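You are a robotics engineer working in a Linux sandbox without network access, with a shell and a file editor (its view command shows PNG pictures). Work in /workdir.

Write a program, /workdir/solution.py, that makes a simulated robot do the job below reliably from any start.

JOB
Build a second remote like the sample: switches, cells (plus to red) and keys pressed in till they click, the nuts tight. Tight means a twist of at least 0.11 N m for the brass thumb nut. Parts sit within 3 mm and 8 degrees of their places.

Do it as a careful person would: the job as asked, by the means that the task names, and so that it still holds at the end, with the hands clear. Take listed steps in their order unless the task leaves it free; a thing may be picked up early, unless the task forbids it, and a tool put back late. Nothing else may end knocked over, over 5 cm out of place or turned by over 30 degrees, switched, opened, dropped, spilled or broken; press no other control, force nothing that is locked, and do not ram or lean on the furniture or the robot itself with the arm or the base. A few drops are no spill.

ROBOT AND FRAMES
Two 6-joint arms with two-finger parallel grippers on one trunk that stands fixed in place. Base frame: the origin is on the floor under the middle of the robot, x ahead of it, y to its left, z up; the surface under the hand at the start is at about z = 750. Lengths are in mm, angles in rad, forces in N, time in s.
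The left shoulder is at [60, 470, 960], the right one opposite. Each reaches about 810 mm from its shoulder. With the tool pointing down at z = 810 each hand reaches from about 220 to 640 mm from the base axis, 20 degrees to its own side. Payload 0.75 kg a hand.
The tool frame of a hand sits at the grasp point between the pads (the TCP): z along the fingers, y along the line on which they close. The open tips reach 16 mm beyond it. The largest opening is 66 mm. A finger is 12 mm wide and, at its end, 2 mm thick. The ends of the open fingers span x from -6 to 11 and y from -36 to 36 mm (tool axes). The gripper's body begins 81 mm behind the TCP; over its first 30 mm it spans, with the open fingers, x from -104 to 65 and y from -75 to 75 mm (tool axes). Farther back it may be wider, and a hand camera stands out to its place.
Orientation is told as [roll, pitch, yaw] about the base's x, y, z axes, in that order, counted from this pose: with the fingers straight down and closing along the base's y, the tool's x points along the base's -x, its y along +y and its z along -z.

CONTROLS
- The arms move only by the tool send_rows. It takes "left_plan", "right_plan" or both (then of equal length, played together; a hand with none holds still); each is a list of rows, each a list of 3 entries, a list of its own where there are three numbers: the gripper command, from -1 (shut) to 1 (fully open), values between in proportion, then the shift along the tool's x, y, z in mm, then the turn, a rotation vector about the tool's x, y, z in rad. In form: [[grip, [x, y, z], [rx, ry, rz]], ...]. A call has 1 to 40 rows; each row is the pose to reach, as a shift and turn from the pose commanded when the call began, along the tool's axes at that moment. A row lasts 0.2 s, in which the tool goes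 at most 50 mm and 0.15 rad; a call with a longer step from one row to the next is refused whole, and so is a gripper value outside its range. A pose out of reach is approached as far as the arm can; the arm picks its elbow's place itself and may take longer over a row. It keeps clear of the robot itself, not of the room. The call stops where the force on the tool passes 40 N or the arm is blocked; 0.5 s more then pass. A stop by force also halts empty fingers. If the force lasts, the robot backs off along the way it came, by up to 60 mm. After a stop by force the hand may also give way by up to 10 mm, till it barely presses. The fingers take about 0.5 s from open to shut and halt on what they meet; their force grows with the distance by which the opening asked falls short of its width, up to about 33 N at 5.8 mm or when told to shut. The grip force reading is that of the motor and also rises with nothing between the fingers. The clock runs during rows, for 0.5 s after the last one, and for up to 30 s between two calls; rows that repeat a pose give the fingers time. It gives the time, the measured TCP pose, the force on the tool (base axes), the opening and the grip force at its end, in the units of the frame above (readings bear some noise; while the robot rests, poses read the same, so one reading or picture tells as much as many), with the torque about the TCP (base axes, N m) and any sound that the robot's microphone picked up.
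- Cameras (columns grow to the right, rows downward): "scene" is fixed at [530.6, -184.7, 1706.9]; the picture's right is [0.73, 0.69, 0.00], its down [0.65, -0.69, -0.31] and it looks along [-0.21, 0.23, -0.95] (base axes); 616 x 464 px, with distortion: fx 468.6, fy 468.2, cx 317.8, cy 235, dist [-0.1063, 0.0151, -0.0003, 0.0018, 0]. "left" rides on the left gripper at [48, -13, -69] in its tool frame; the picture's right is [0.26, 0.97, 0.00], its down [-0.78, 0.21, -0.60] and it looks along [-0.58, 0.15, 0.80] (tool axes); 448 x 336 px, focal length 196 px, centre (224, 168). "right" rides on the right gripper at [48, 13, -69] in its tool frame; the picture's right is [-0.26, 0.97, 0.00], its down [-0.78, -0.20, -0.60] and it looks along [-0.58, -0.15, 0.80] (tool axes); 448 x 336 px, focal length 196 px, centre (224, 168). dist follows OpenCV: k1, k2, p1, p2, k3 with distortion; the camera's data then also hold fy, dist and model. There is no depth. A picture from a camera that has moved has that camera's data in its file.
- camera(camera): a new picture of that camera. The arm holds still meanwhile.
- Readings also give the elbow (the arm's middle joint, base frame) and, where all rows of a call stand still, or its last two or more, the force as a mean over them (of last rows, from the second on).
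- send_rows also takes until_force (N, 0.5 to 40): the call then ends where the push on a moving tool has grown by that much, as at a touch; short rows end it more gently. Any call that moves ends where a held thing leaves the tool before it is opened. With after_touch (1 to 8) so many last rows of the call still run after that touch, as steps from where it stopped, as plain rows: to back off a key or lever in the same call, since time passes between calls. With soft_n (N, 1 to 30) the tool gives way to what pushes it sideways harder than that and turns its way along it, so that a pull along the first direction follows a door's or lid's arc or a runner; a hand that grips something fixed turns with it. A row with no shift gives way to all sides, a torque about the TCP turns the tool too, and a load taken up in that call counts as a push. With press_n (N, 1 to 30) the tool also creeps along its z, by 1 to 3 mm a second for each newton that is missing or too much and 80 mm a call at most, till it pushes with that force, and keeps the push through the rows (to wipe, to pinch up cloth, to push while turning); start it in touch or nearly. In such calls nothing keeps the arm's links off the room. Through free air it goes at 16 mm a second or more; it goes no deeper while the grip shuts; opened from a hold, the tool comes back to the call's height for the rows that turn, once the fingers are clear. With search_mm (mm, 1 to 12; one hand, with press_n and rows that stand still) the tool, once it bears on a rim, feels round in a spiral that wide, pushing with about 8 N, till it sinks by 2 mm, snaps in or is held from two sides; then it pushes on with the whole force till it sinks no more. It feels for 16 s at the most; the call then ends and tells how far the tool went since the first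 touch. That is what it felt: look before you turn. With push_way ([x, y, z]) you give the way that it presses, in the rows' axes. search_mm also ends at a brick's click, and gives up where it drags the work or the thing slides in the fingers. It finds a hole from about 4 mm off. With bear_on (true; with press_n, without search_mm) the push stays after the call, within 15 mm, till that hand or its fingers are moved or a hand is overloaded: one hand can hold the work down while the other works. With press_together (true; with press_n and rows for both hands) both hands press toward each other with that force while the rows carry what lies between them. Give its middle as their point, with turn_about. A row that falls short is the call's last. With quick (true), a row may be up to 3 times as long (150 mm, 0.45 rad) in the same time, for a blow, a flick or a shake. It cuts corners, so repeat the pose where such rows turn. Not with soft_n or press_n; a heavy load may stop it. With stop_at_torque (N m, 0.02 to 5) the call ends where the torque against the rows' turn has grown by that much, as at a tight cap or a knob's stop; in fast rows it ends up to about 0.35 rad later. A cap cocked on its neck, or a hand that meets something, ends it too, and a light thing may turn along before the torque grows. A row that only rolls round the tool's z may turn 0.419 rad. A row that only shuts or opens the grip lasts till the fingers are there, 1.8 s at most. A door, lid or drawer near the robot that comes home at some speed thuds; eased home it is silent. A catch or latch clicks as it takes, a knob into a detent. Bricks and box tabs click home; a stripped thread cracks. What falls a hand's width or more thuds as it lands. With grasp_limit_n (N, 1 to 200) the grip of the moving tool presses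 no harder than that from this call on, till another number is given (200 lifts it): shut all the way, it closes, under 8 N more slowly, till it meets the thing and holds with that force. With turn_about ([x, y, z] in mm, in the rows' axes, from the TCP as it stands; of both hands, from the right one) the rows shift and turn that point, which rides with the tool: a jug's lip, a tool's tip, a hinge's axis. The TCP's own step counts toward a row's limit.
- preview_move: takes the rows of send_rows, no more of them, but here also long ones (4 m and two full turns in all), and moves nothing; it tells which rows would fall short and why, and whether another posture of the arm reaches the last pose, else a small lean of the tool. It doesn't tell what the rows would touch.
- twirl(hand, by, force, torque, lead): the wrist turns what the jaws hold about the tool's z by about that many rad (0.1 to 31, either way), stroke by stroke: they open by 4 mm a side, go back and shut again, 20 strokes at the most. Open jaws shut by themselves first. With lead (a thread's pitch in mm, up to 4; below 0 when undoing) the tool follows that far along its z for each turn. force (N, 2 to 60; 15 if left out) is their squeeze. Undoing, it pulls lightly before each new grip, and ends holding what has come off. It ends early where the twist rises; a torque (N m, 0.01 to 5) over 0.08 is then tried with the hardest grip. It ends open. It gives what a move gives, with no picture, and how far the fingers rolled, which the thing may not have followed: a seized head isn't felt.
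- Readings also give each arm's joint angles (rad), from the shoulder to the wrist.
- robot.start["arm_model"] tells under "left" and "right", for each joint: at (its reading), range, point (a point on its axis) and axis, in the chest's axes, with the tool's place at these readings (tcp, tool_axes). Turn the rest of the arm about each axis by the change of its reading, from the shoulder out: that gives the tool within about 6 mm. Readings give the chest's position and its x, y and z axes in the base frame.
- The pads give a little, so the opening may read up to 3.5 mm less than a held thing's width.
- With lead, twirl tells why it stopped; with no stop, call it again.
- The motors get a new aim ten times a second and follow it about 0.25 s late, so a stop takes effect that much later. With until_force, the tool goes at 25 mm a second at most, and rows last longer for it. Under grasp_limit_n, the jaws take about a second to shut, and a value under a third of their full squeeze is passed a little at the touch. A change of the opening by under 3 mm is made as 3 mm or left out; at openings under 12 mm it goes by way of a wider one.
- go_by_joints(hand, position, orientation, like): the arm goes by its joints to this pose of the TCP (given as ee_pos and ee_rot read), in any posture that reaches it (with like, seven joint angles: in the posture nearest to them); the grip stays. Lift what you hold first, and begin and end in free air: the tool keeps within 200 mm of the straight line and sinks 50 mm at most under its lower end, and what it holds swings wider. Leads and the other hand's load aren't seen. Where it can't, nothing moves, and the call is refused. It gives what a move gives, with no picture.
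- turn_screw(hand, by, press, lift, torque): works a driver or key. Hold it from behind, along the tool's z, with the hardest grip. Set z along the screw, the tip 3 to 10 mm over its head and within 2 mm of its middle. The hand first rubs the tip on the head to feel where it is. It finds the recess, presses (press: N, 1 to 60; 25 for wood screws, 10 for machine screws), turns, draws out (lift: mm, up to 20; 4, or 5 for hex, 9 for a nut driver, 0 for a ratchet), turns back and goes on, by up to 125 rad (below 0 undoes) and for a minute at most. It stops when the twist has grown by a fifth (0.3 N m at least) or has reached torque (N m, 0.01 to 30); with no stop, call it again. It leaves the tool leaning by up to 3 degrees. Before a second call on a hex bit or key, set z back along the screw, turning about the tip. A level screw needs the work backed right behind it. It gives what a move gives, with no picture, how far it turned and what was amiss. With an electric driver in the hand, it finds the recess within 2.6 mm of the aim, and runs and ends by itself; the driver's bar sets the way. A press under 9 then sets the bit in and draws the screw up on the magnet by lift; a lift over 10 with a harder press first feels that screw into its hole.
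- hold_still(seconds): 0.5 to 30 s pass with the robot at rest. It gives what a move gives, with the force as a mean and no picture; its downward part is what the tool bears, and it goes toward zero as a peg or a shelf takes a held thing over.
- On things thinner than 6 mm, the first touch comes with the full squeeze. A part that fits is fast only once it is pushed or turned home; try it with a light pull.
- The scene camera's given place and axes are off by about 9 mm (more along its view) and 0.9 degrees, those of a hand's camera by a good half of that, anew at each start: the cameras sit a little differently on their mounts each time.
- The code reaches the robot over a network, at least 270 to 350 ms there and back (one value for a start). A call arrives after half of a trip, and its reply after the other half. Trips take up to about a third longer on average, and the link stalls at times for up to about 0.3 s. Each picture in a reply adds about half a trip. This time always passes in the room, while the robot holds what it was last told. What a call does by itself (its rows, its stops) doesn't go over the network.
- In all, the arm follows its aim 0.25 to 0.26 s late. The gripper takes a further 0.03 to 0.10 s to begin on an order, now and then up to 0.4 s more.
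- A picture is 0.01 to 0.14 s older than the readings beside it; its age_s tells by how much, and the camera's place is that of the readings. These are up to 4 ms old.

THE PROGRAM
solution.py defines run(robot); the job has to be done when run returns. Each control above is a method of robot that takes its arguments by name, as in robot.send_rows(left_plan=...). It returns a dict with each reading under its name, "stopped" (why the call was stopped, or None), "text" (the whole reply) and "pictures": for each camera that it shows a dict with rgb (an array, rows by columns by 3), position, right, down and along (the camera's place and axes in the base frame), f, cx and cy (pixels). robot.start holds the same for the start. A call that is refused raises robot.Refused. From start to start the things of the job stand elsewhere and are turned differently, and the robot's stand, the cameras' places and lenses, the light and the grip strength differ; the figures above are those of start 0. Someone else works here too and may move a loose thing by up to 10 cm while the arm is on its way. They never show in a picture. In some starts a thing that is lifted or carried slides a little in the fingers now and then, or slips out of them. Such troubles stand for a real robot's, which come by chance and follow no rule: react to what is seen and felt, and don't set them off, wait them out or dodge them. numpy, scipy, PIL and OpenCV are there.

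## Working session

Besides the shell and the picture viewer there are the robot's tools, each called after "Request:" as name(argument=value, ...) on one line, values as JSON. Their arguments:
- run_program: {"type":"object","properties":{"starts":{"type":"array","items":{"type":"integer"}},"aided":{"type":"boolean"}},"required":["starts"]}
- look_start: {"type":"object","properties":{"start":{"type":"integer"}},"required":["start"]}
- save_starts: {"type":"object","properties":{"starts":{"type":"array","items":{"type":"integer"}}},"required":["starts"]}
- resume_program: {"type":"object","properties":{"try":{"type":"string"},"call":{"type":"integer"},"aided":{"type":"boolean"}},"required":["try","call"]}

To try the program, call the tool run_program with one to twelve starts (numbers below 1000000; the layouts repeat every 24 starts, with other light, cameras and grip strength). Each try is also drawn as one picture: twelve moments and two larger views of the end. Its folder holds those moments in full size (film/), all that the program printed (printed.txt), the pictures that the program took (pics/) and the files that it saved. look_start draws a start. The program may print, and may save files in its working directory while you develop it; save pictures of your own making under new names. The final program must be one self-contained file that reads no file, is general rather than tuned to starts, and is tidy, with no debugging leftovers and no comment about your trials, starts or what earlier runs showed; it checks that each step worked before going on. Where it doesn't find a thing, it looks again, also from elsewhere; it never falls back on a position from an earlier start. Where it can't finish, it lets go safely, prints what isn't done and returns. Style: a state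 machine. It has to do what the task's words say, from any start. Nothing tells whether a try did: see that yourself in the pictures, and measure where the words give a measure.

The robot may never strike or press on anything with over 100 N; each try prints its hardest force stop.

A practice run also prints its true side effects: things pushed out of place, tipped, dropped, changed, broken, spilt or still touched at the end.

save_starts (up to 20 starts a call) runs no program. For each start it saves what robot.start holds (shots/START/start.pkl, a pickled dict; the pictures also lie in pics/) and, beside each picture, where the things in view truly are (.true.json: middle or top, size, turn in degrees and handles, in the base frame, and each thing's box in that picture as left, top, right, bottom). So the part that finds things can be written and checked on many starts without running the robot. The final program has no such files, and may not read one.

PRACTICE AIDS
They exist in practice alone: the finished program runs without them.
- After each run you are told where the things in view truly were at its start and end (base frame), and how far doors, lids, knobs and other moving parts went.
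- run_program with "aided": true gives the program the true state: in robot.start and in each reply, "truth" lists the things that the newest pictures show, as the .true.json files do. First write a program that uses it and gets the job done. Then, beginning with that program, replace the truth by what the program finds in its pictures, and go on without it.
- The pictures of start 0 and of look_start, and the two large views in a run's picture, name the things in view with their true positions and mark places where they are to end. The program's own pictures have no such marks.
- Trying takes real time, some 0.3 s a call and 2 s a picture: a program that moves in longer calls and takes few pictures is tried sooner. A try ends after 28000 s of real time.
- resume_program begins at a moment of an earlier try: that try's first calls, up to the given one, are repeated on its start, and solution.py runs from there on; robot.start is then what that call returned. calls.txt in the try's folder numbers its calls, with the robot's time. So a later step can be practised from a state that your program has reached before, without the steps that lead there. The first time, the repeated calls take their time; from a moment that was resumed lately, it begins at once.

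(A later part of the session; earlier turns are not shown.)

```bash
cd /workdir; python3 - <<'E'
import glob,cv2,numpy as np
d='runs/035_start2422'
fs=sorted(glob.glob(d+'/pics/*.png'),key=lambda f:int(f.split('/')[-1].split('_')[0]))
print([f.split('/')[-1][:-4] for f in fs][-75:])
E
sed -n '840,960p' runs/035_start2422/calls.txt | paste - - - - - -
```

```text
['710_right', '712_right', '714_right', '720_right', '722_right', '731_right', '733_right', '735_right', '743_right', '750_right', '752_right', '757_left', '764_left', '766_left', '778_right', '780_right', '783_right', '790_right', '798_right', '800_right', '804_left', '815_left', '817_left', '828_left', '839_left', '843_right', '845_right', '847_right', '853_right', '855_right', '865_right', '870_right', '877_right', '885_right', '894_right', '908_right', '917_right', '926_right', '936_right', '946_right', '954_right', '961_right', '971_right', '980_right', '988_right', '997_right', '1006_right', '1014_right', '1021_right', '1031_right', '1039_right', '1046_right', '1057_right', '1065_right', '1078_right', '1092_right', '1103_right', '1112_right', '1123_right', '1134_right', '1144_right', '1152_right', '1161_right', '1171_right', '1184_right', '1194_right', '1204_right', '1214_right', '1222_right', '1235_right', '1243_right', '1252_right', '1263_right', '1270_right', '1278_right']
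840 1914.5 s send_rows	841 1916.3 s send_rows	842 1917.3 s send_rows	843 1918.6 s send_rows	844 1921.0 s send_rows	845 1924.8 s send_rows
846 1925.1 s camera	847 1927.0 s send_rows	848 1928.6 s send_rows	849 1930.7 s send_rows	850 1932.3 s send_rows	851 1934.0 s send_rows
852 1935.4 s send_rows	853 1936.4 s send_rows	854 1938.8 s send_rows	855 1939.1 s camera	856 1941.4 s send_rows	857 1943.5 s send_rows
858 1945.1 s send_rows	859 1946.7 s send_rows	860 1948.3 s send_rows	861 1949.8 s send_rows	862 1950.8 s send_rows	863 1953.2 s send_rows
864 1953.5 s camera	865 1955.8 s send_rows	866 1957.4 s send_rows	867 1959.2 s send_rows	868 1960.8 s send_rows	869 1962.4 s send_rows
870 1963.8 s send_rows	871 1964.9 s send_rows	872 1967.3 s send_rows	873 1969.4 s send_rows	874 1969.7 s camera	875 1971.6 s send_rows
876 1973.4 s send_rows	877 1975.2 s send_rows	878 1977.3 s send_rows	879 1979.0 s send_rows	880 1980.6 s send_rows	881 1982.0 s send_rows
882 1983.2 s send_rows	883 1985.7 s send_rows	884 1986.0 s camera	885 1988.0 s send_rows	886 1989.8 s send_rows	887 1991.5 s send_rows
888 1992.9 s send_rows	889 1993.9 s send_rows	890 1996.3 s send_rows	891 1998.5 s send_rows	892 1998.8 s camera	893 2000.6 s send_rows
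894 2002.6 s send_rows	895 2004.3 s send_rows	896 2005.7 s send_rows	897 2006.7 s send_rows	898 2009.2 s send_rows	899 2009.5 s camera
900 2011.7 s send_rows	901 2013.3 s send_rows	902 2015.5 s send_rows	903 2017.1 s send_rows	904 2018.9 s send_rows	905 2020.4 s send_rows
906 2021.4 s send_rows	907 2023.8 s send_rows	908 2024.1 s camera	909 2026.1 s send_rows	910 2028.2 s send_rows	911 2029.8 s send_rows
912 2031.4 s send_rows	913 2033.0 s send_rows	914 2034.5 s send_rows	915 2035.5 s send_rows	916 2037.9 s send_rows	917 2038.2 s camera
918 2040.4 s send_rows	919 2042.5 s send_rows	920 2044.1 s send_rows	921 2045.5 s send_rows	922 2046.6 s send_rows	923 2049.1 s send_rows
924 2051.2 s send_rows	925 2051.5 s camera	926 2053.4 s send_rows	927 2055.0 s send_rows	928 2056.7 s send_rows	929 2058.6 s send_rows
930 2060.2 s send_rows	931 2061.7 s send_rows	932 2062.8 s send_rows	933 2065.2 s send_rows	934 2065.6 s camera	935 2067.8 s send_rows
936 2069.4 s send_rows	937 2071.2 s send_rows	938 2073.4 s send_rows	939 2075.0 s send_rows	940 2076.4 s send_rows	941 2077.4 s send_rows
942 2079.8 s send_rows	943 2080.1 s camera	944 2082.4 s send_rows	945 2084.4 s send_rows	946 2086.0 s send_rows	947 2087.4 s send_rows
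948 2088.4 s send_rows	949 2090.9 s send_rows	950 2093.0 s send_rows	951 2093.4 s camera	952 2095.2 s send_rows	953 2097.2 s send_rows
954 2098.8 s send_rows	955 2100.3 s send_rows	956 2101.3 s send_rows	957 2103.7 s send_rows	958 2104.1 s camera	959 2106.2 s send_rows
960 2107.9 s send_rows					
```

```bash
cd /workdir; cat > tmp/fp.py <<'E'
import glob,cv2,numpy as np,sys
d='/workdir/runs/'+sys.argv[1]; a,b=int(sys.argv[2]),int(sys.argv[3]); cols=int(sys.argv[4]) if len(sys.argv)>4 else 4
num=lambda f:int(f.split('/')[-1].split('_')[0])
fs=[f for f in sorted(glob.glob(d+'/pics/*.png'),key=num) if a<=num(f)<=b]
ims=[]
for f in fs:
    im=cv2.resize(cv2.imread(f),(448,336)); cv2.putText(im,f.split('/')[-1][:-4],(4,20),0,.6,(0,255,255),2); ims.append(im)
while len(ims)%cols: ims.append(ims[0]*0)
cv2.imwrite('/workdir/tmp/a.png',np.vstack([np.hstack(ims[i:i+cols]) for i in range(0,len(ims),cols)]))
E
python3 tmp/fp.py 035_start2422 776 877
```

```text
(no output)
```

View /workdir/tmp/a.png

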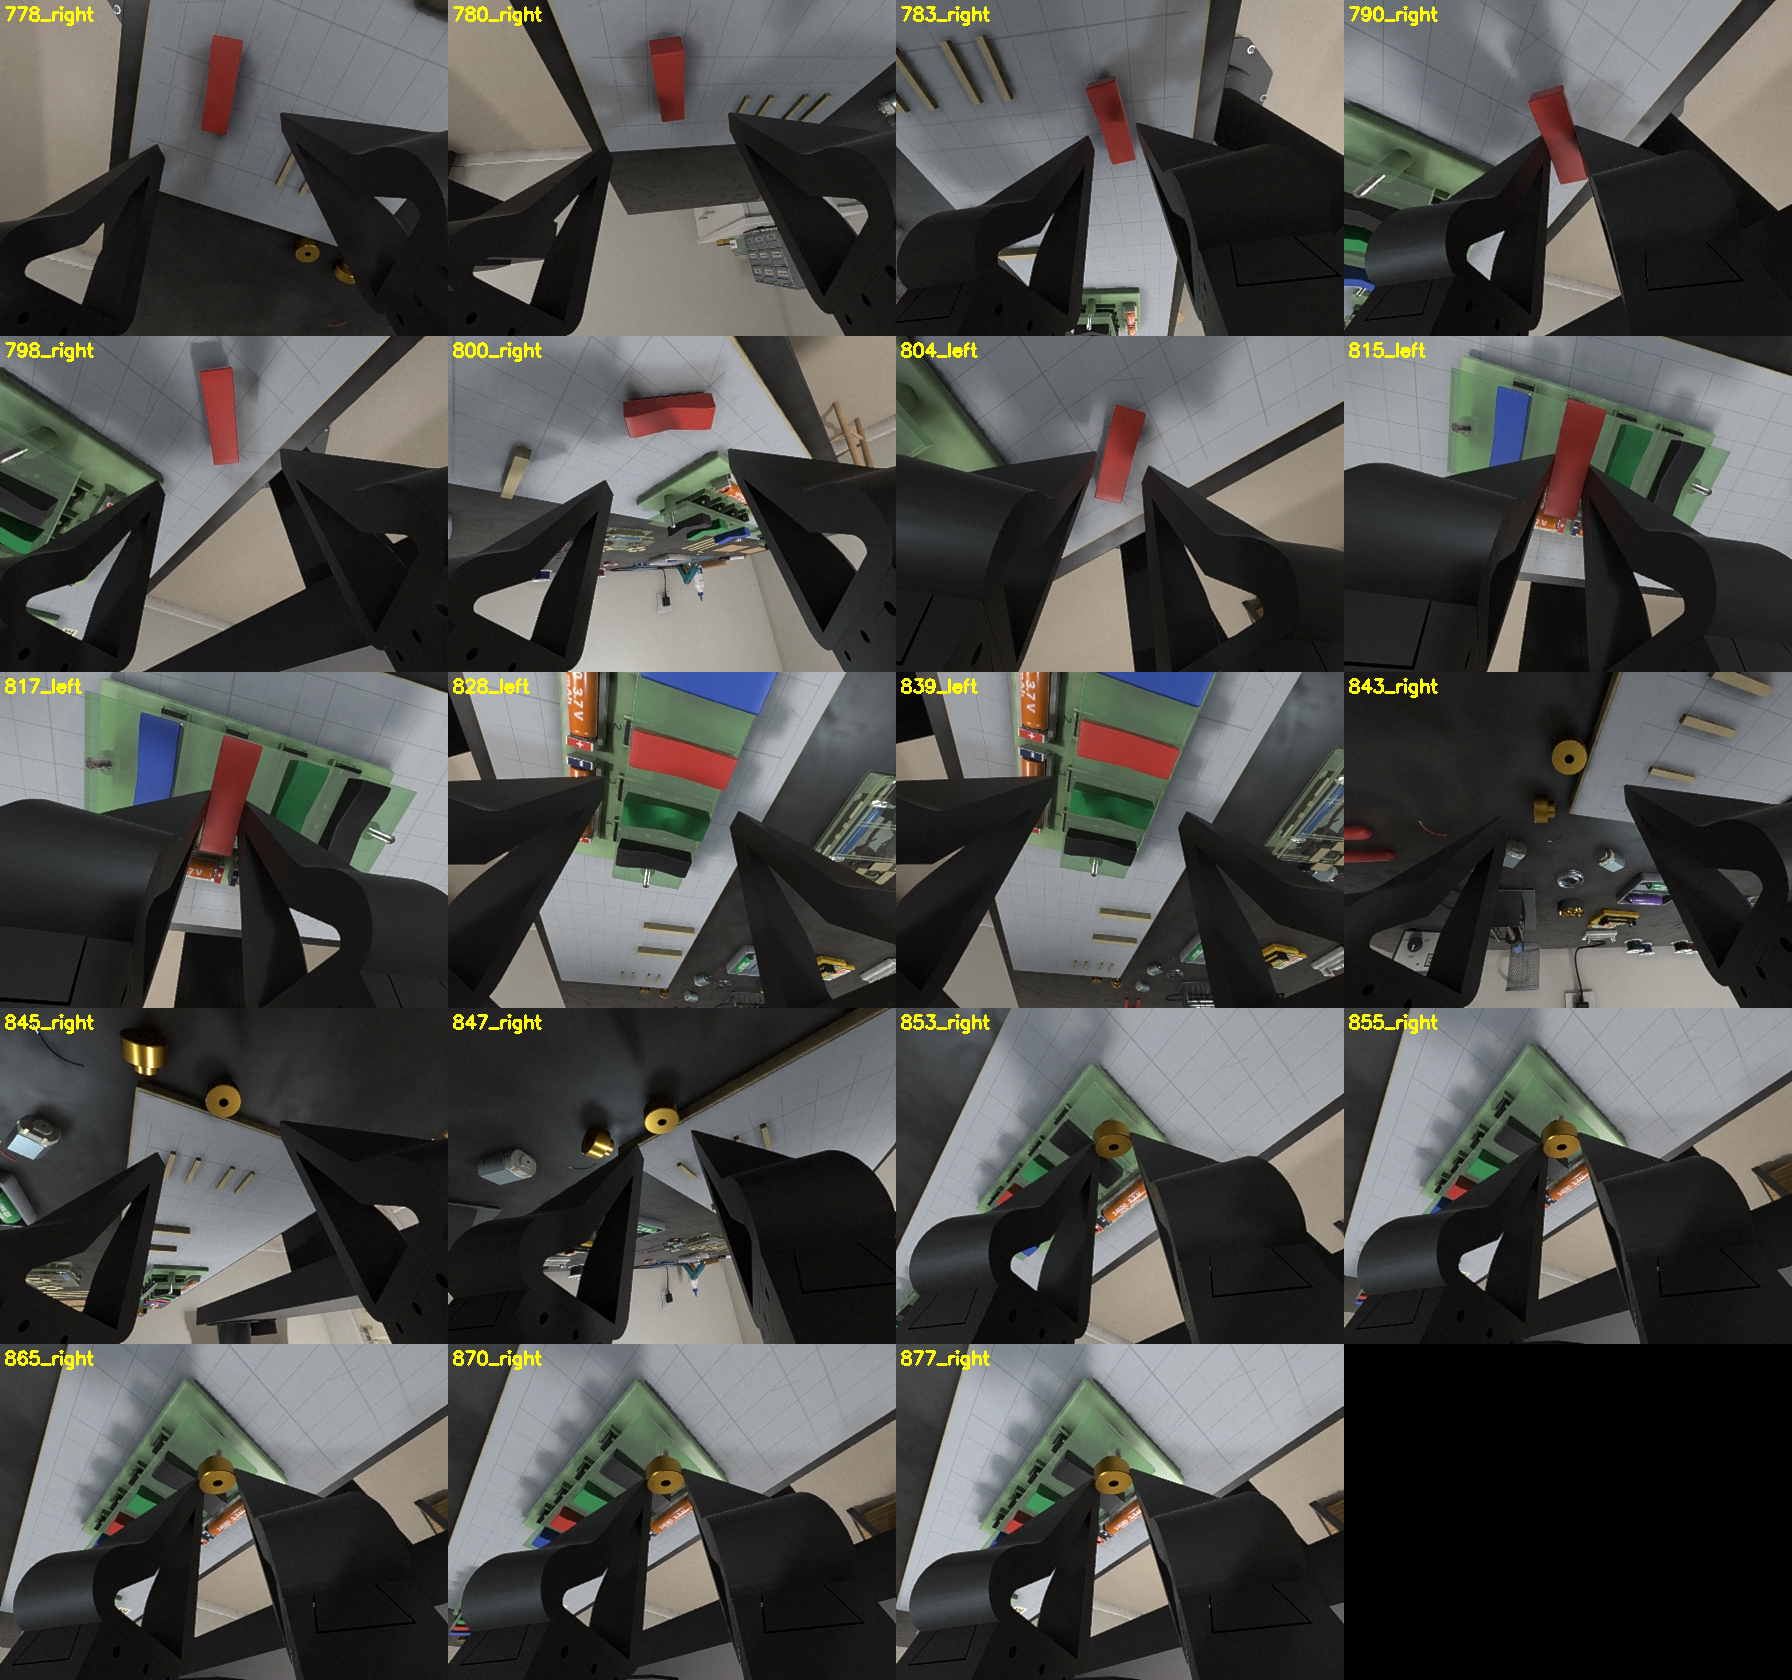

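```bash
cd /workdir; python3 - <<'E'
import glob,cv2,numpy as np
d='runs/035_start2422'
ims=[]
for n in (853,855,865,870,877,885,894,908,917,926,936,946):
    im=cv2.imread(f'{d}/pics/{n}_right.png')[30:230,120:340]; im=cv2.resize(im,None,fx=2,fy=2,interpolation=cv2.INTER_CUBIC); cv2.putText(im,str(n),(4,20),0,.6,(0,255,255),2); ims.append(im)
cv2.imwrite('tmp/a.png',np.vstack([np.hstack(ims[i:i+4]) for i in range(0,12,4)]))
E
sed -n '780,840p' runs/035_start2422/calls.txt | paste - - - - - -; cat runs/035_start2422/pics/855_right.json
```

```text
780 1811.0 s send_rows	781 1814.7 s send_rows	782 1815.0 s camera	783 1820.5 s send_rows	784 1820.8 s camera	785 1825.6 s send_rows
786 1825.9 s camera	787 1827.9 s send_rows	788 1829.9 s send_rows	789 1831.6 s send_rows	790 1833.9 s send_rows	791 1839.0 s send_rows
792 1839.3 s camera	793 1841.5 s send_rows	794 1841.8 s camera	795 1843.7 s send_rows	796 1845.3 s send_rows	797 1847.0 s send_rows
798 1848.7 s send_rows	799 1850.3 s send_rows	800 1852.3 s send_rows	801 1853.3 s send_rows	802 1855.4 s send_rows	803 1857.0 s send_rows
804 1857.3 s camera	805 1859.7 s send_rows	806 1860.7 s send_rows	807 1862.7 s send_rows	808 1864.3 s send_rows	809 1864.6 s camera
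810 1866.5 s send_rows	811 1868.5 s send_rows	812 1870.3 s send_rows	813 1871.4 s send_rows	814 1873.4 s send_rows	815 1875.0 s send_rows
816 1875.4 s camera	817 1877.2 s send_rows	818 1879.0 s send_rows	819 1881.0 s send_rows	820 1882.8 s send_rows	821 1884.0 s send_rows
822 1886.0 s send_rows	823 1887.7 s send_rows	824 1888.0 s camera	825 1889.8 s send_rows	826 1891.4 s send_rows	827 1893.1 s send_rows
828 1895.3 s send_rows	829 1897.2 s send_rows	830 1898.2 s send_rows	831 1900.2 s send_rows	832 1902.1 s send_rows	833 1902.4 s camera
834 1904.2 s send_rows	835 1905.9 s send_rows	836 1907.6 s send_rows	837 1909.2 s send_rows	838 1910.8 s send_rows	839 1912.5 s send_rows
840 1914.5 s send_rows					
{"position": [472.2, -63.3, 902.5], "right": [-0.6792, -0.7305, 0.0719], "down": [-0.5397, 0.5634, 0.6257], "along": [-0.4975, 0.3861, -0.7768], "f": 195.6, "cx": 224.0, "cy": 168.0, "age_s": 0.021}
```

View /workdir/tmp/a.png

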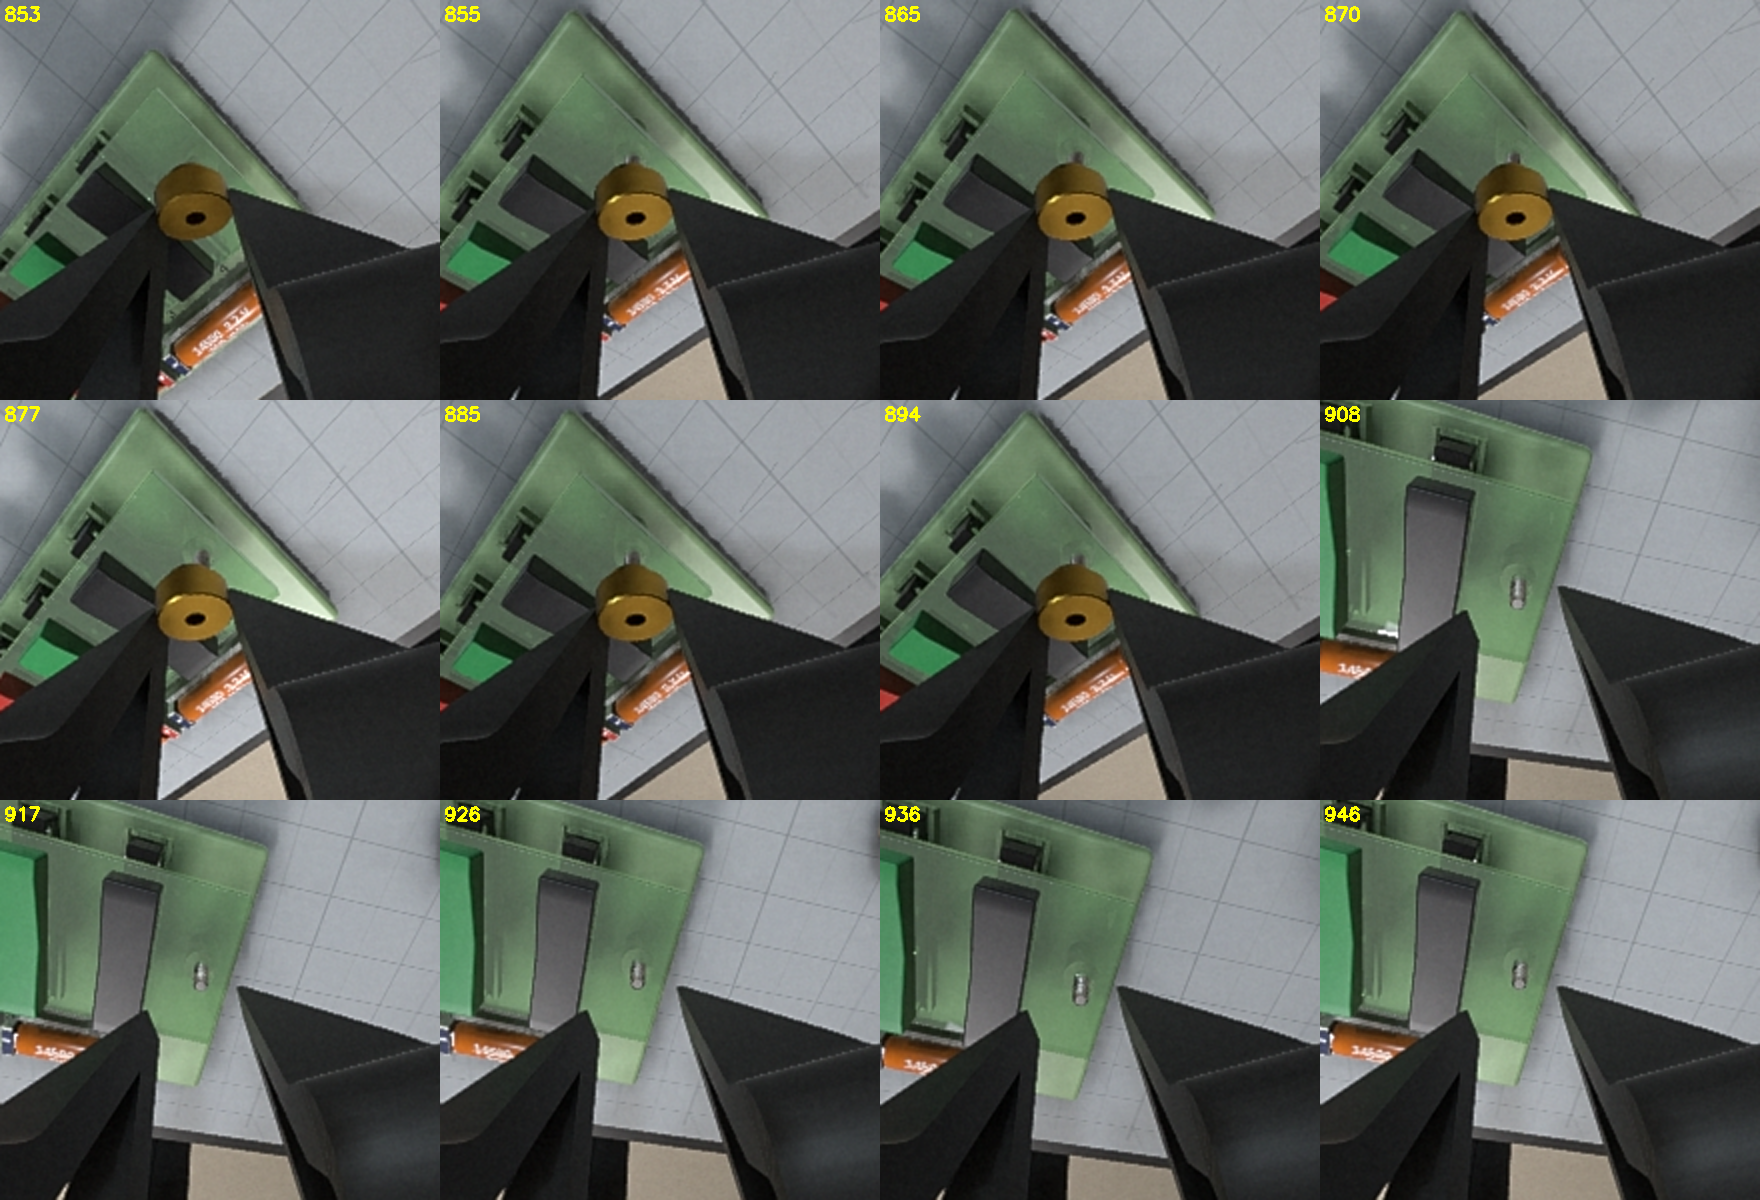

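```bash
cd /workdir; sed -n 1,330p src/50_parts.py | sed -n '50,330p'
```

```text
            self.clear &= missed | (leave < 1.5)


def oblong(x, y):
    return [(-x, -y), (x, -y), (x, y), (-x, y)]


def circle(radius):
    return drum(radius, 0, 0, 16)[:16, :2]


SWITCH = Shape("switch", [(oblong(14, 5), 2, -8, 8)], [Z, Y, X, -Z],
               marks=[(np.array([x, 5. * side, 5]), side * Y, "rivet") for x in (-10.5, 10.5) for side in (-1, 1)]
               + [(np.array([0, 0, 9.2]), Z, "button")])
KEY = Shape("key", [([(-25, -3.5), (25, -3.5), (25, 8.4), (21, 8.5), (0, 5), (-21, 8.5), (-25, 8.4)], 1, -8, 8),
                    (oblong(21.3, 5.3), 2, -8.5, -3.5)], [Z, Y, -Z], spacing=5.)
NUT = Shape("nut", [(circle(9.6), 2, -2.3, 7), (circle(6), 2, -7, -2.3)], [Z, Y, -Z, unit(np.array([0, 4.7, 3.8]))],
            marks=[(7 * up, up, "bore") for up in (Z, -Z)], spacing=5.)
CELL = Shape("cell", [(circle(7), 0, -23.8, 23.8)], [Z], spacing=8.)
PLATE = Shape("plate", [(oblong(86, 28), 2, -2.5, 2.5)], [Z], spacing=8.,
              windows=[(np.add(oblong(6, 22), [x, 0]), 2, -2.5, 2.5) for x in SOCKET_Y])
MARK_SLANTS = {"rivet": .15, "button": -.25, "bore": .4}     # the cosine of the widest angle at which they show
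STICK_TOP = 8.5                                 # the plate lies on two sticks
KEY_COLOURS = ("blue", "red", "green", "black")
LAYERS = {"blue": "blue", "red": "red", "green": "green", "black": "dark", "orange": "orange", "brass": "yellow",
          "pale green": "pale green"}          # in which layer a thing of each colour stands out


def terrain(points):
    """The height of the board or the table under these points."""
    return np.where((np.abs(points[..., :2]) < BOARD - 1).all(-1), 0., TABLE)


def dropped(shape, poses, ground=terrain):
    """The poses, lowered or raised till the shape touches the ground."""
    points = carry(poses, np.vstack([shape.corners, shape.points]))
    return shifted(poses, (ground(points) - points[..., 2]).max(-1)[..., None] * Z)


# ---------------------------------------------------------------------------- matching shapes to pictures

def facing(shape, layer, view, poses):
    """Which edge points are on an outline (+-1, by the face in view), and how clearly on a crease.

    A coloured part is known by its outer outline alone, a black one by all its edges.
    """
    eye = ((view.position - poses[:, :3, 3])[:, None] @ poses[:, :3, :3])[:, 0].astype(np.float32)
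    front = eye @ shape.front.T - (shape.points * shape.front).sum(1)
    back = eye @ shape.back.T - (shape.points * shape.back).sum(1)
    crease = np.clip(4 * np.minimum(front, back) / np.linalg.norm(eye, axis=1, keepdims=True) - .5, 0, 1)
    sights = np.rint(7 * eye / np.abs(eye).max(1, keepdims=True) + 7).astype(int) @ [225, 15, 1]
    counts = (shape.clear if layer == "dark" else shape.bare)[sights]
    return ((front > 0).astype(np.float32) - (back > 0)) * counts, crease * counts * (shape.sharp & (layer == "dark"))


def marks_seen(shape, view, poses):
    """For each mark: its places at these poses, whether the camera can see it there, its layer."""
    for place, normal, layer in shape.marks:
        points = carry(poses, [place])[:, 0]
        towards = (unit(view.position - points) * (poses[:, :3, :3] @ normal)).sum(1)
        yield points, towards > MARK_SLANTS[layer], layer


def marks_likeness(shape, view, poses):
    """What the marks add to the likeness of each pose, or take from it."""
    score = np.zeros(len(poses))
    for points, seen, mark in marks_seen(shape, view, poses):
        pixels = view.project(points)
        strength = np.clip(view.sample(view.layer(mark), pixels), 0, 1) * view.shows(pixels)
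        score += seen * (strength - .15) * (.2 if mark == "rivet" else .3)
    return score


def edge_steps(shape, layer, view, poses, blur):
    """For each pose and edge point: the layer's step across and along the edge, and how far that is in full view."""
    local = (inverse(view.pose) @ poses).astype(np.float32)
    x, y, depth = np.moveaxis(local[:, :3, :3] @ shape.points.T + local[:, :3, 3:], 1, 0)
    run_x, run_y, run_depth = np.moveaxis(local[:, :3, :3] @ shape.tangents.T, 1, 0)
    x, y = x / np.maximum(depth, 1), y / np.maximum(depth, 1)
    run_x, run_y = run_x - x * run_depth, run_y - y * run_depth
    length = np.hypot(run_x, run_y) + 1e-6
    pixels = np.stack([x, y], -1) * np.float32(view.focal) + np.float32(view.centre)
    right, down = np.moveaxis(view.sample(view.gradient(layer, blur), pixels, cv2.BORDER_CONSTANT), -1, 0)
    return (right * run_y - down * run_x) / length, np.abs(right * run_x + down * run_y) / length, np.minimum(length, 1)


def likeness(shape, layer, view, poses, blur=.8):
    """How well a picture shows the shape at each pose: about 0 for not at all, about 1 for well."""
    across, along, length = edge_steps(shape, layer, view, poses, blur)
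    outline, crease = facing(shape, layer, view, poses)
    step = across * outline
    if layer == "dark":
        step = np.maximum(step, np.abs(across) * np.where(outline == 0, 1, .3))
    step = np.maximum(step - .7 * along, 0)
    shown = (length * (np.abs(outline) + .6 * crease) * step / (step + .2)).sum(1)
    wanted = .7 * (length * np.abs(outline)).sum(1) + .3 * shape.girth
    return 1.3 * shown / wanted + marks_likeness(shape, view, poses)


def black_likeness(shape, views, poses, blur):
    """The same for a black part, which may lie on the black table: faint edges count, but both ends have to show."""
    shown, wanted, strangeness = 0, 1e-3, []
    for view in views:
        across, along, length = edge_steps(shape, "shade", view, poses, blur)
        outline, crease = facing(shape, "dark", view, poses)
        step = np.maximum(np.abs(across) * np.where(across * outline > 0, .8, 1) - along, 0)
        weights = length * (np.abs(outline) + crease)
        shown, wanted = shown + weights * step / (step + .12), wanted + weights
        strangeness.append(view.sample(view.layer("not black"), view.project(carry(poses, shape.core))).mean(1))
    whole, ends = shown.sum(1) / wanted.sum(1), (shown @ shape.ends / (wanted @ shape.ends + .3)).min(1)
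    strange = (np.sum(strangeness, 0) - np.max(strangeness, 0)) / max(len(views) - 1, 1)    # one view may show a glare
    return .72 * whole + .56 * ends - 1.2 * strange + np.mean([marks_likeness(shape, view, poses) for view in views], 0)


def edge_marks(shape, layer, view, pose, reach):
    """Rows of slopes, offset and weight for what a picture shows of the shape near a pose."""
    outline, crease = (flags[0] for flags in facing(shape, layer, view, pose[None]))
    points, tangents = carry(pose, shape.points), shape.tangents @ pose[:3, :3].T
    pixels = view.project(points)
    runs = view.project(points + tangents) - pixels
    crease = crease > .5
    use = ((outline != 0) | crease) & view.shows(pixels)
    if layer == "dark":
        use &= view.sample(view.rim(5), pixels) == 0
    normals = (unit(runs)[:, ::-1] * [-1, 1] * np.where(outline == 0, 1, outline)[:, None])[use]
    points, pixels, crease = points[use], pixels[use], crease[use, None]
    at = view.profiles(layer, pixels, normals, reach)
    step = at(-2) - at(2)
    if layer == "dark":
        step = np.maximum(step * ~crease, np.abs(step) * np.where(crease, .7, .3))
    offsets, heights = view.peaks(step, pixels, normals, reach)
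    rows = [np.c_[view.slopes(points, normals, pose[:3, 3]), offsets, heights / (heights + .3)][heights > .04]]
    for point, seen, mark in marks_seen(shape, view, pose[None]):
        if seen[0]:
            points, normals = np.repeat(point, 2, 0), np.eye(2)
            pixels = view.project(points)
            offsets, heights = view.peaks(view.profiles(mark, pixels, normals, reach)(0), pixels, normals, reach)
            weights = np.minimum(heights, 1) * (4 if mark == "rivet" else 1)
            rows.append(np.c_[view.slopes(points, normals, pose[:3, 3]), offsets, weights][heights > .15])
    return np.vstack(rows)


def polish(shape, layer, views, pose, doubt, reaches=(3, 2, 2)):
    """Fits a pose to the edges in the pictures, within its doubt."""
    first = pose
    for reach in reaches:
        rows = np.vstack([edge_marks(shape, layer, view, pose, reach) for view in views])
        step, _ = robust_solve(rows[:, :6], rows[:, 6], .5 * rows[:, 7], doubt, step_between(pose, first),
                               np.geomspace(reach, max(.6, reach / 4), 4))
        pose = stepped(pose, step)
    return pose


def level_doubt(shift, turn):
    return spread([shift, shift, .1], [.002, .002, turn])


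def laid_flat(shape, pose):
    """The nearest pose in which the shape lies flat on the board, the table or the plate's sticks."""
    up = pose[2, :3]
    if shape in (NUT, CELL):
        axis, cosines = (Z, shape.rests[:, 2, 2]) if shape is NUT else (X, np.array([-1, 0, 1]))
        sines, aside = np.sqrt(np.abs(1 - cosines ** 2)), unit(up - (up @ axis) * axis)
        rest = max(np.outer(cosines, axis) + np.outer(sines, aside), key=lambda rest: rest @ up)
    else:
        rest = np.round(up / np.abs(up).max() * .5001)
    for _ in range(3):
        pose = frame(pose[:3, 3], spin(np.cross(pose[:3, :3] @ rest, Z)) @ pose[:3, :3])
    foot = carry(pose, shape.corners)[:, 2].min()
    level = STICK_TOP if shape is PLATE and foot > STICK_TOP / 2 else terrain(pose[:3, 3])
    return shifted(pose, (level - foot) * Z)


def at_rim(shape, place, margin):
    """Whether the shape could lean on the board's rim from near this place."""
    return abs((np.abs(place[:2]) - BOARD).max()) < shape.radius + margin and shape is not PLATE


def settle_pose(shape, layer, views, pose, anywhere=False):
    """Polishes a pose as lying flat and, where it could lean, freely. Gives the better one and its likeness."""
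    fits = []
    if anywhere or at_rim(shape, pose[:3, 3], 0):
        pose = polish(shape, layer, views, pose, spread(2, .12))
        sunk = abs(dropped(shape, pose)[2, 3] - pose[2, 3]) > 2.5 and not anywhere
        fits.append((pose, mean_likeness(shape, layer, views, pose[None])[0] - .06 - .1 * sunk))
    pose = polish(shape, layer, views, laid_flat(shape, pose), level_doubt(2, .1))
    return max(fits + [(pose, mean_likeness(shape, layer, views, pose[None])[0])], key=lambda fit: fit[1])


def mean_likeness(shape, layer, views, poses, blur=.8):
    if layer == "dark":
        return black_likeness(shape, views, poses, blur)
    return np.mean([likeness(shape, layer, view, poses, blur) for view in views], 0)


def match(shape, layer, views, place, span=9., ground=terrain):
    """The best pose of a shape that lies within a span of a place, and its likeness."""
    chance, anywhere = np.random.default_rng(0), ground is not terrain
    turns = spin(np.arange(0, 2 * np.pi, min(.3, 5 / shape.radius))[:, None] * Z)
    spots = np.r_[place[:2], 0] + box(*[np.arange(-span, span + 1, max(3, span / 4))] * 2, [0])
    groups = [dropped(shape, frame(spots[:, None], turns @ rest).reshape(-1, 4, 4), ground) for rest in shape.rests]
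    if shape is PLATE:
        groups.append(shifted(groups[0], STICK_TOP * Z))
    if anywhere or at_rim(shape, place, span):
        count = 4000
        spots = np.r_[place[:2], 0] + chance.uniform(-span, span, (count, 3))
        groups.append(dropped(shape, frame(spots, Rotation.random(count, chance).as_matrix()), ground))
    seeds = []
    for poses in groups:
        scores = mean_likeness(shape, layer, views[:4], poses, 1.6)
        for _ in range(3 if poses is not groups[-1] else 12):
            seeds.append(poses[np.argmax(scores)])
            alike = (poses[:, :3, :3] * seeds[-1][:3, :3]).sum((1, 2)) > 2.6
            scores[alike & (np.linalg.norm(poses[:, :3, 3] - seeds[-1][:3, 3], axis=1) < 5)] = -1
    poses = np.array(seeds)
    for size, blur in ((1.6, 1.6), (1.1, 1.6), (.8, .8), (.5, .8)):
        steps = chance.normal(0, size, (len(poses), 50, 6)) * (np.arange(50) > 0)[:, None]
        tries = frame(poses[:, None, :3, 3] + steps[..., :3],
                      spin(steps[..., 3:] * 1.4 / shape.radius) @ poses[:, None, :3, :3])
        scores = mean_likeness(shape, layer, views, tries.reshape(-1, 4, 4), blur).reshape(len(poses), -1)
        poses = tries[np.arange(len(poses)), scores.argmax(1)]
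    poses = [*poses[np.argsort(-scores.max(1))[:4]], *seeds[:3 * len(shape.rests):3]]
    fits = [settle_pose(shape, layer, views, pose, anywhere) for pose in poses]
    best = max(fits, key=lambda fit: fit[1])[0]
    rolls = [best @ frame(axes=spin(X * np.pi / 2 * k)) for k in (1, 2, 3)] if shape in (SWITCH, KEY, NUT) else []
    fits += [settle_pose(shape, layer, views, pose, anywhere) for pose in rolls]
    return max(fits, key=lambda fit: fit[1])


def views_of(views, place, radius, most=6):
    """The nearest pictures that show all round a place, from spots that differ."""
    ring = place + drum(radius, 0, 0, 8)[:8]
    chosen = []
    for view in sorted(views, key=lambda view: np.linalg.norm(view.position - place)):
        way = view.position - place
        if (np.linalg.norm(way) < 330 and way[2] > .5 * np.linalg.norm(way) and len(chosen) < most
                and view.shows(view.project(ring)).mean() > .7
                and all(np.linalg.norm(view.position - other.position) > 15 for other in chosen)):
            chosen.append(view)
    return chosen


def fit_held(shape, layer, view, tool, held, doubt):
    """How a part lies in the fingers, given to about doubt mm, allowing for its having slid between them."""
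    to_board = np.kron(np.eye(2), tool[:3, :3])
    kept = polish(shape, layer, [view], tool @ held,
                  doubt ** 2 * to_board @ spread([1, .45, .7], [.014, .017, .017]) @ to_board.T)
    steps = np.insert(box(np.arange(-9, 9.1, 1.5), np.arange(-4, 8.1, 2), np.arange(-.45, .46, .09)), [1, 2, 3], 0, 1)
    poses = tool @ frame(held[:3, 3] + steps[:, :3], spin(steps[:, 3:]) @ held[:3, :3])
    scores = likeness(shape, layer, view, poses, 1.6) - np.abs(steps) @ [.01, 0, .015, 0, .2, 0]
    slid = polish(shape, layer, [view], poses[scores.argmax()],
                  to_board @ spread([1.5, .3, 1.5], [.01, .06, .02]) @ to_board.T, (4, 3, 2))
    both = np.array([kept, slid])
    gains = np.diff([likeness(shape, layer, view, both), mean_likeness(shape, layer, [view], both)])
    return inverse(tool) @ (slid if gains.min() > .15 else kept)


def plus_evidence(views, pose):
    """How clearly a cell's plus end lies toward its +x: the grey nub there is smaller than the minus end's disc."""
    evidence = 0.
    for view, end in itertools.product(views, (1, -1)):
        stub, face, around = (np.float32(view.project(carry(pose, drum(radius, low * end, high * end)[:, ::-1])))
                              for radius, low, high in ((9, 10, 28), (7, 24, 24), (7.5, 21.5, 25)))
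        if end * unit(view.position - carry(pose, [24 * end * X])[0]) @ pose[:3, 0] > .35 and view.shows(face).all():
            orange = view.layer("orange") > .45
            rows, columns = np.nonzero(orange & hull_mask(stub, orange.shape))
            if len(rows) > 50:
                grey = hull_mask(np.c_[columns, rows] + .5, orange.shape) & hull_mask(around, orange.shape) & ~orange
                share = grey.sum() / cv2.contourArea(cv2.convexHull(face))
                evidence += end * np.clip((.31 - share) / .1, -1, 1)
    return evidence


def levelled(pose, along):
    """A cell's pose with its x axis toward this way and its y axis level."""
    along = pose[:3, 0] * np.sign(pose[:3, 0] @ along)
    across = unit(np.cross(Z, along))
    return frame(pose[:3, 3], np.c_[along, across, np.cross(along, across)])
```

```bash
cd /workdir; cat tmp/dv.py | head -80; cat tmp/h63.py; ls runs/035_start2422/pics | sort -n | head -40 | tr '\n' ' '; sed -n 20,62p src/40_board.py; sed -n 158,215p src/40_board.py
```

```text
import sys,pickle,glob,time,io;sys.path.insert(0,'/workdir');sys.path.insert(0,'/workdir/tmp')
from core import *
import core
from mos import mosaic
np.set_printoptions(precision=2,suppress=True,linewidth=200)
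SHAPES={s.name:s for s in(SWITCH,KEY,NUT,CELL,PLATE)}
def rdir(run): return sorted(glob.glob(f'/workdir/runs/{run}*'))[0] if not glob.glob(f'/workdir/runs/{run}') else f'/workdir/runs/{run}'
def load(run): return pickle.load(open(rdir(run)+'/log.pkl','rb'))
def notes(L,tag): return [d for k,t,d in L if k=='note' and t==tag]
class Dummy:
    def __init__(s,L): s.start=L[0][2]
def states(run): return pickle.load(open(rdir(run)+'/states.pkl','rb'))
def thaw(data,robot=None):
    class U(pickle.Unpickler):
        def persistent_load(s,k): return robot if k=='robot' else getattr(core,k.split()[-1])
    return U(io.BytesIO(data)).load()
def pic(L,idx,hand):
    p=L[idx][2]['pictures'][hand]; return dict(p,rgb=cv2.imdecode(p['rgb'],1))
def mkview(L,d):
    v=View(pic(L,d['idx'],d['hand']),d['mount'])
    for piece,side in itertools.product(FINGER,(-1,1)): v.cover(on_finger(piece,side,d['opening']))
    v.pose=d['pose'];balance(v);v.d=d;v.tool=v.pose@inverse(d['mount']);v.board_marks,v.case_marks=d['marks'];return v
def looks(L,f=lambda d:True): return [mkview(L,d) for d in notes(L,'look') if f(d)]
def big(v,k=2,gamma=1.):
    return cv2.resize((255*(v.rgb/255)**gamma).astype(np.uint8),None,fx=k,fy=k,interpolation=cv2.INTER_CUBIC)
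def dots(im,uv,k,col=(255,0,0),r=1):
    for p in uv:
        if abs(p).max()<3000: cv2.circle(im,(int((p[0]*k-.5)*8),int((p[1]*k-.5)*8)),int(r*8),col,-1,cv2.LINE_AA,3)
def draw_shape(im,v,shape,P,k,col=(255,0,255)):
    o,c=facing(shape,"dark",v,P[None]);p=v.project(carry(P,shape.points));dots(im,p[(o[0]!=0)|(c[0]>.3)],k,col)
def draw_case(im,v,case,k):
    P=[box((x-14,x+14),(y-5,y+5),[SOCKET_RIM]) for x in SOCKET_X for y in SOCKET_Y]+[np.array([[PLATE_X,y,STUD_TOP] for y in POST_Y])]
    for p in P:
        p=carry(case,p)
        if ((p-v.position)@v.pose[:3,2]).min()>10: dots(im,v.project(p),k,(255,0,0))
def crop(im,c,k,w,h):
    x,y=np.int32(np.array(c)*k);im=np.pad(im,((h,h),(w,w),(0,0)));x=int(np.clip(x,0,im.shape[1]-2*w));y=int(np.clip(y,0,im.shape[0]-2*h));return im[y+h-h//2:y+h+h//2,x+w-w//2:x+w+w//2]
def origin(L):
    T=L[0][2].get('truth')
    return np.array([t['centre'] for t in T if 'plate' in t['name']][0])+[-60,220,-11] if T else None
from dv import *
from collections import defaultdict
R=defaultdict(list)
for pre in sys.argv[1:]:
  for run in sorted(glob.glob(f'/workdir/runs/{pre}*')):
    name=run.split('/')[-1]
    try: S=states(name)
    except Exception as e: continue
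    for i,(n,s,d) in enumerate(S):
        if s=='bring':
            try: j=thaw(d)
            except Exception: continue
            p=j.part;nx=[t[1] for t in S[i+1:]]
            k=min([nx.index(x) for x in('record','recover','grip_nut') if x in nx] or [0])
            R[p.shape.name,p.colour=='black',j.plan.width].append((nx[k]!='recover',nx[:k].count('insert')))
for k,v in sorted(R.items()):
    v=np.array(v);print(k,len(v),'ok',v[:,0].sum(),'inserts',v[:,1].mean().round(2))
000_left.json 000_left.png 000_right.json 000_right.png 000_scene.json 000_scene.png 002_left.json 002_left.png 005_left.json 005_left.png 007_left.json 007_left.png 009_left.json 009_left.png 012_left.json 012_left.png 016_right.json 016_right.png 019_right.json 019_right.png 021_right.json 021_right.png 023_right.json 023_right.png 027_right.json 027_right.png 030_right.json 030_right.png 032_right.json 032_right.png 035_right.json 035_right.png 037_right.json 037_right.png 040_right.json 040_right.png 042_right.json 042_right.png 045_right.json 045_right.png GRID_POINTS, GRID_NORMALS = with_normals((box(GRID_X, np.arange(-395, 400, 10), [0]), X),
                                         (box(np.arange(-90, 100, 10), GRID_Y, [0]), Y))
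RIM_POINTS, RIM_NORMALS = with_normals(
    *[(box([side * SHEET[0]], np.linspace(-416, 416, 140), [0]), side * X) for side in (-1, 1)],
    *[(box(np.linspace(-102, 102, 52), [side * SHEET[1]], [0]), side * Y) for side in (-1, 1)])

# The case, in its own frame: the cell holders lie on its -x side, with their red ends toward -y.
CASE_BASE = box((-55, 55), (-91.9, 91.9), (3.4, 8))
CASE_LABELS = [(box((-45, -33), (y - 2, y + 2), [23.3]), colour)
               for y, colour in [(62.6, "blue"), (5.25, "red"), (-5.25, "blue"), (-62.6, "red")]]
CASE_WALLS = [box((x - 1.85, x + 1.85), (y - 23, y + 23), (12.8, 15.4)) for x in (-48, -30) for y in (-34, 34)]
HOLDER_X, HOLDER_Y = -39., (34., -34.)
PLATE_X, POST_Y = 16., (77., -77.)
SOCKET_X, SOCKET_Y = (32.75, -.75), (51., 17., -17., -51.)
CASE_FLOOR, SOCKET_RIM, POST_TOP, STUD_TOP = 9.5, 15.4, 28.5, 44.5


def push_doubt(shift):
    return np.diag([shift, shift, shift / 100]) ** 2


class Case:
    """Where a case stands, and the covariance of its x, y and turn."""

    def __init__(self, pose):
        self.pose, self.doubt = pose, np.zeros((3, 3))
        self.lost = False                       # whether a picture has shown that it stands there no more
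        self.solids = [CASE_BASE]               # its pale green pieces; the plate joins them
        self.unsettle(1)

    def unsettle(self, shift):
        """Allows for its having been pushed about that far."""
        self.doubt = self.doubt + push_doubt(shift)

    def lies_under(self, place, margin):
        return (np.abs(carry(inverse(self.pose), [place])[0, :2]) < CASE_BASE.max(0)[:2] + margin).all()

    def swing(self, pivot, turn):
        """Allows for its having been turned about a place, by about that angle."""
        step = turn * np.r_[np.cross(Z, self.pose[:3, 3] - pivot)[:2], 1]
        self.pose, self.doubt = level_stepped(self.pose, step), self.doubt + np.outer(step, step)




def case_marks(view, case, solids, pivot, margin):
    """The same for the case's outline, labels and holder walls, with the slopes for its own step."""
    rows = []
    pieces = [(solid, "pale green", 3.) for solid in solids] + [(*label, 1.5) for label in CASE_LABELS]
    for piece, layer, spacing in pieces + [(wall, "not green", 4.) for wall in CASE_WALLS]:
        corners = carry(case, piece)
        if ((corners - view.position) @ view.pose[:3, 2]).min() < 15:
            continue
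        points, normals = view.outline(corners, spacing)
        pixels = view.project(points)
        use = view.shows(pixels) & (np.linalg.norm(points - view.position, axis=1) < 320)
        for other in solids:
            if layer == "pale green" and other is not piece:
                use &= view.sample(np.uint8(hull_mask(view.project(carry(case, other)), view.free.shape)), pixels) == 0
        points, pixels, normals = points[use], pixels[use], normals[use]
        reach = np.clip(margin * view.focal[0] / ((points - view.position) @ view.pose[:3, 2]), 2, 36)
        at = view.profiles(layer, pixels, normals, int(reach.max(initial=0) + 1))
        offsets, heights = view.peaks(at(-2) - at(2), pixels, normals, reach)
        rows.append(np.c_[-view.slopes(points, normals, pivot), view.slopes(points, normals, case[:3, 3])[:, [0, 1, 5]],
                          offsets, .5 * np.minimum(heights, .6)][heights > .2])
    return np.vstack(rows + [np.zeros((0, 11))])


def place_camera(view, mount, tool, doubt, case, push=0.):
    """Fits the tool's pose, and the case's place with it, to a picture; the case may have had a push.

    Returns the step from the expected tool pose and that of the case (x, y, turn) as one
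    vector, its covariance, and how many marks agree on the board and on the case.
    """
    prior = block_diag(doubt, case.doubt + push_doubt(push) if case else np.eye(3))
    total, covariance, agreeing = np.zeros(9), prior, (0, 0)
    for _ in range(8):
        pose = stepped(tool, total[:6])
        view.pose = pose @ mount
        rows = np.insert(board_marks(view, pose[:3, 3], covariance[:6, :6]), [6] * 3, 0, 1)
        if case:
            margin = 2 * np.sqrt(np.diag(covariance)[[0, 1, 6, 7]].sum())
            stand = level_stepped(case.pose, total[6:])
            rows = np.vstack([rows, case_marks(view, stand, case.solids, pose[:3, 3], margin)])
        if len(rows) < 12:
            break
        widest = max(1.5 * np.percentile(np.abs(rows[:, 9]), 85), 1.)
        step, fitted = robust_solve(rows[:, :9], rows[:, 9], rows[:, 10], prior, -total,
                                    np.geomspace(widest, max(.4, widest / 8), 6))
        total = total + step
        fits, on_case = np.abs(rows[:, 9] - rows[:, :9] @ step) < .6, rows[:, 6:9].any(1)
        agreeing = (fits & ~on_case).sum(), (fits & on_case).sum()
        settled = np.abs(rows[:, :9] @ step).max() < .4
        covariance = 4 * fitted + (0 if settled else .12) * covariance
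        if settled:
            break
    return total, np.linalg.inv(np.linalg.inv(covariance) + np.linalg.inv(prior)), agreeing


def level_stepped(pose, step):
    return stepped(pose, np.r_[step[:2], 0, 0, 0, step[2]])
```

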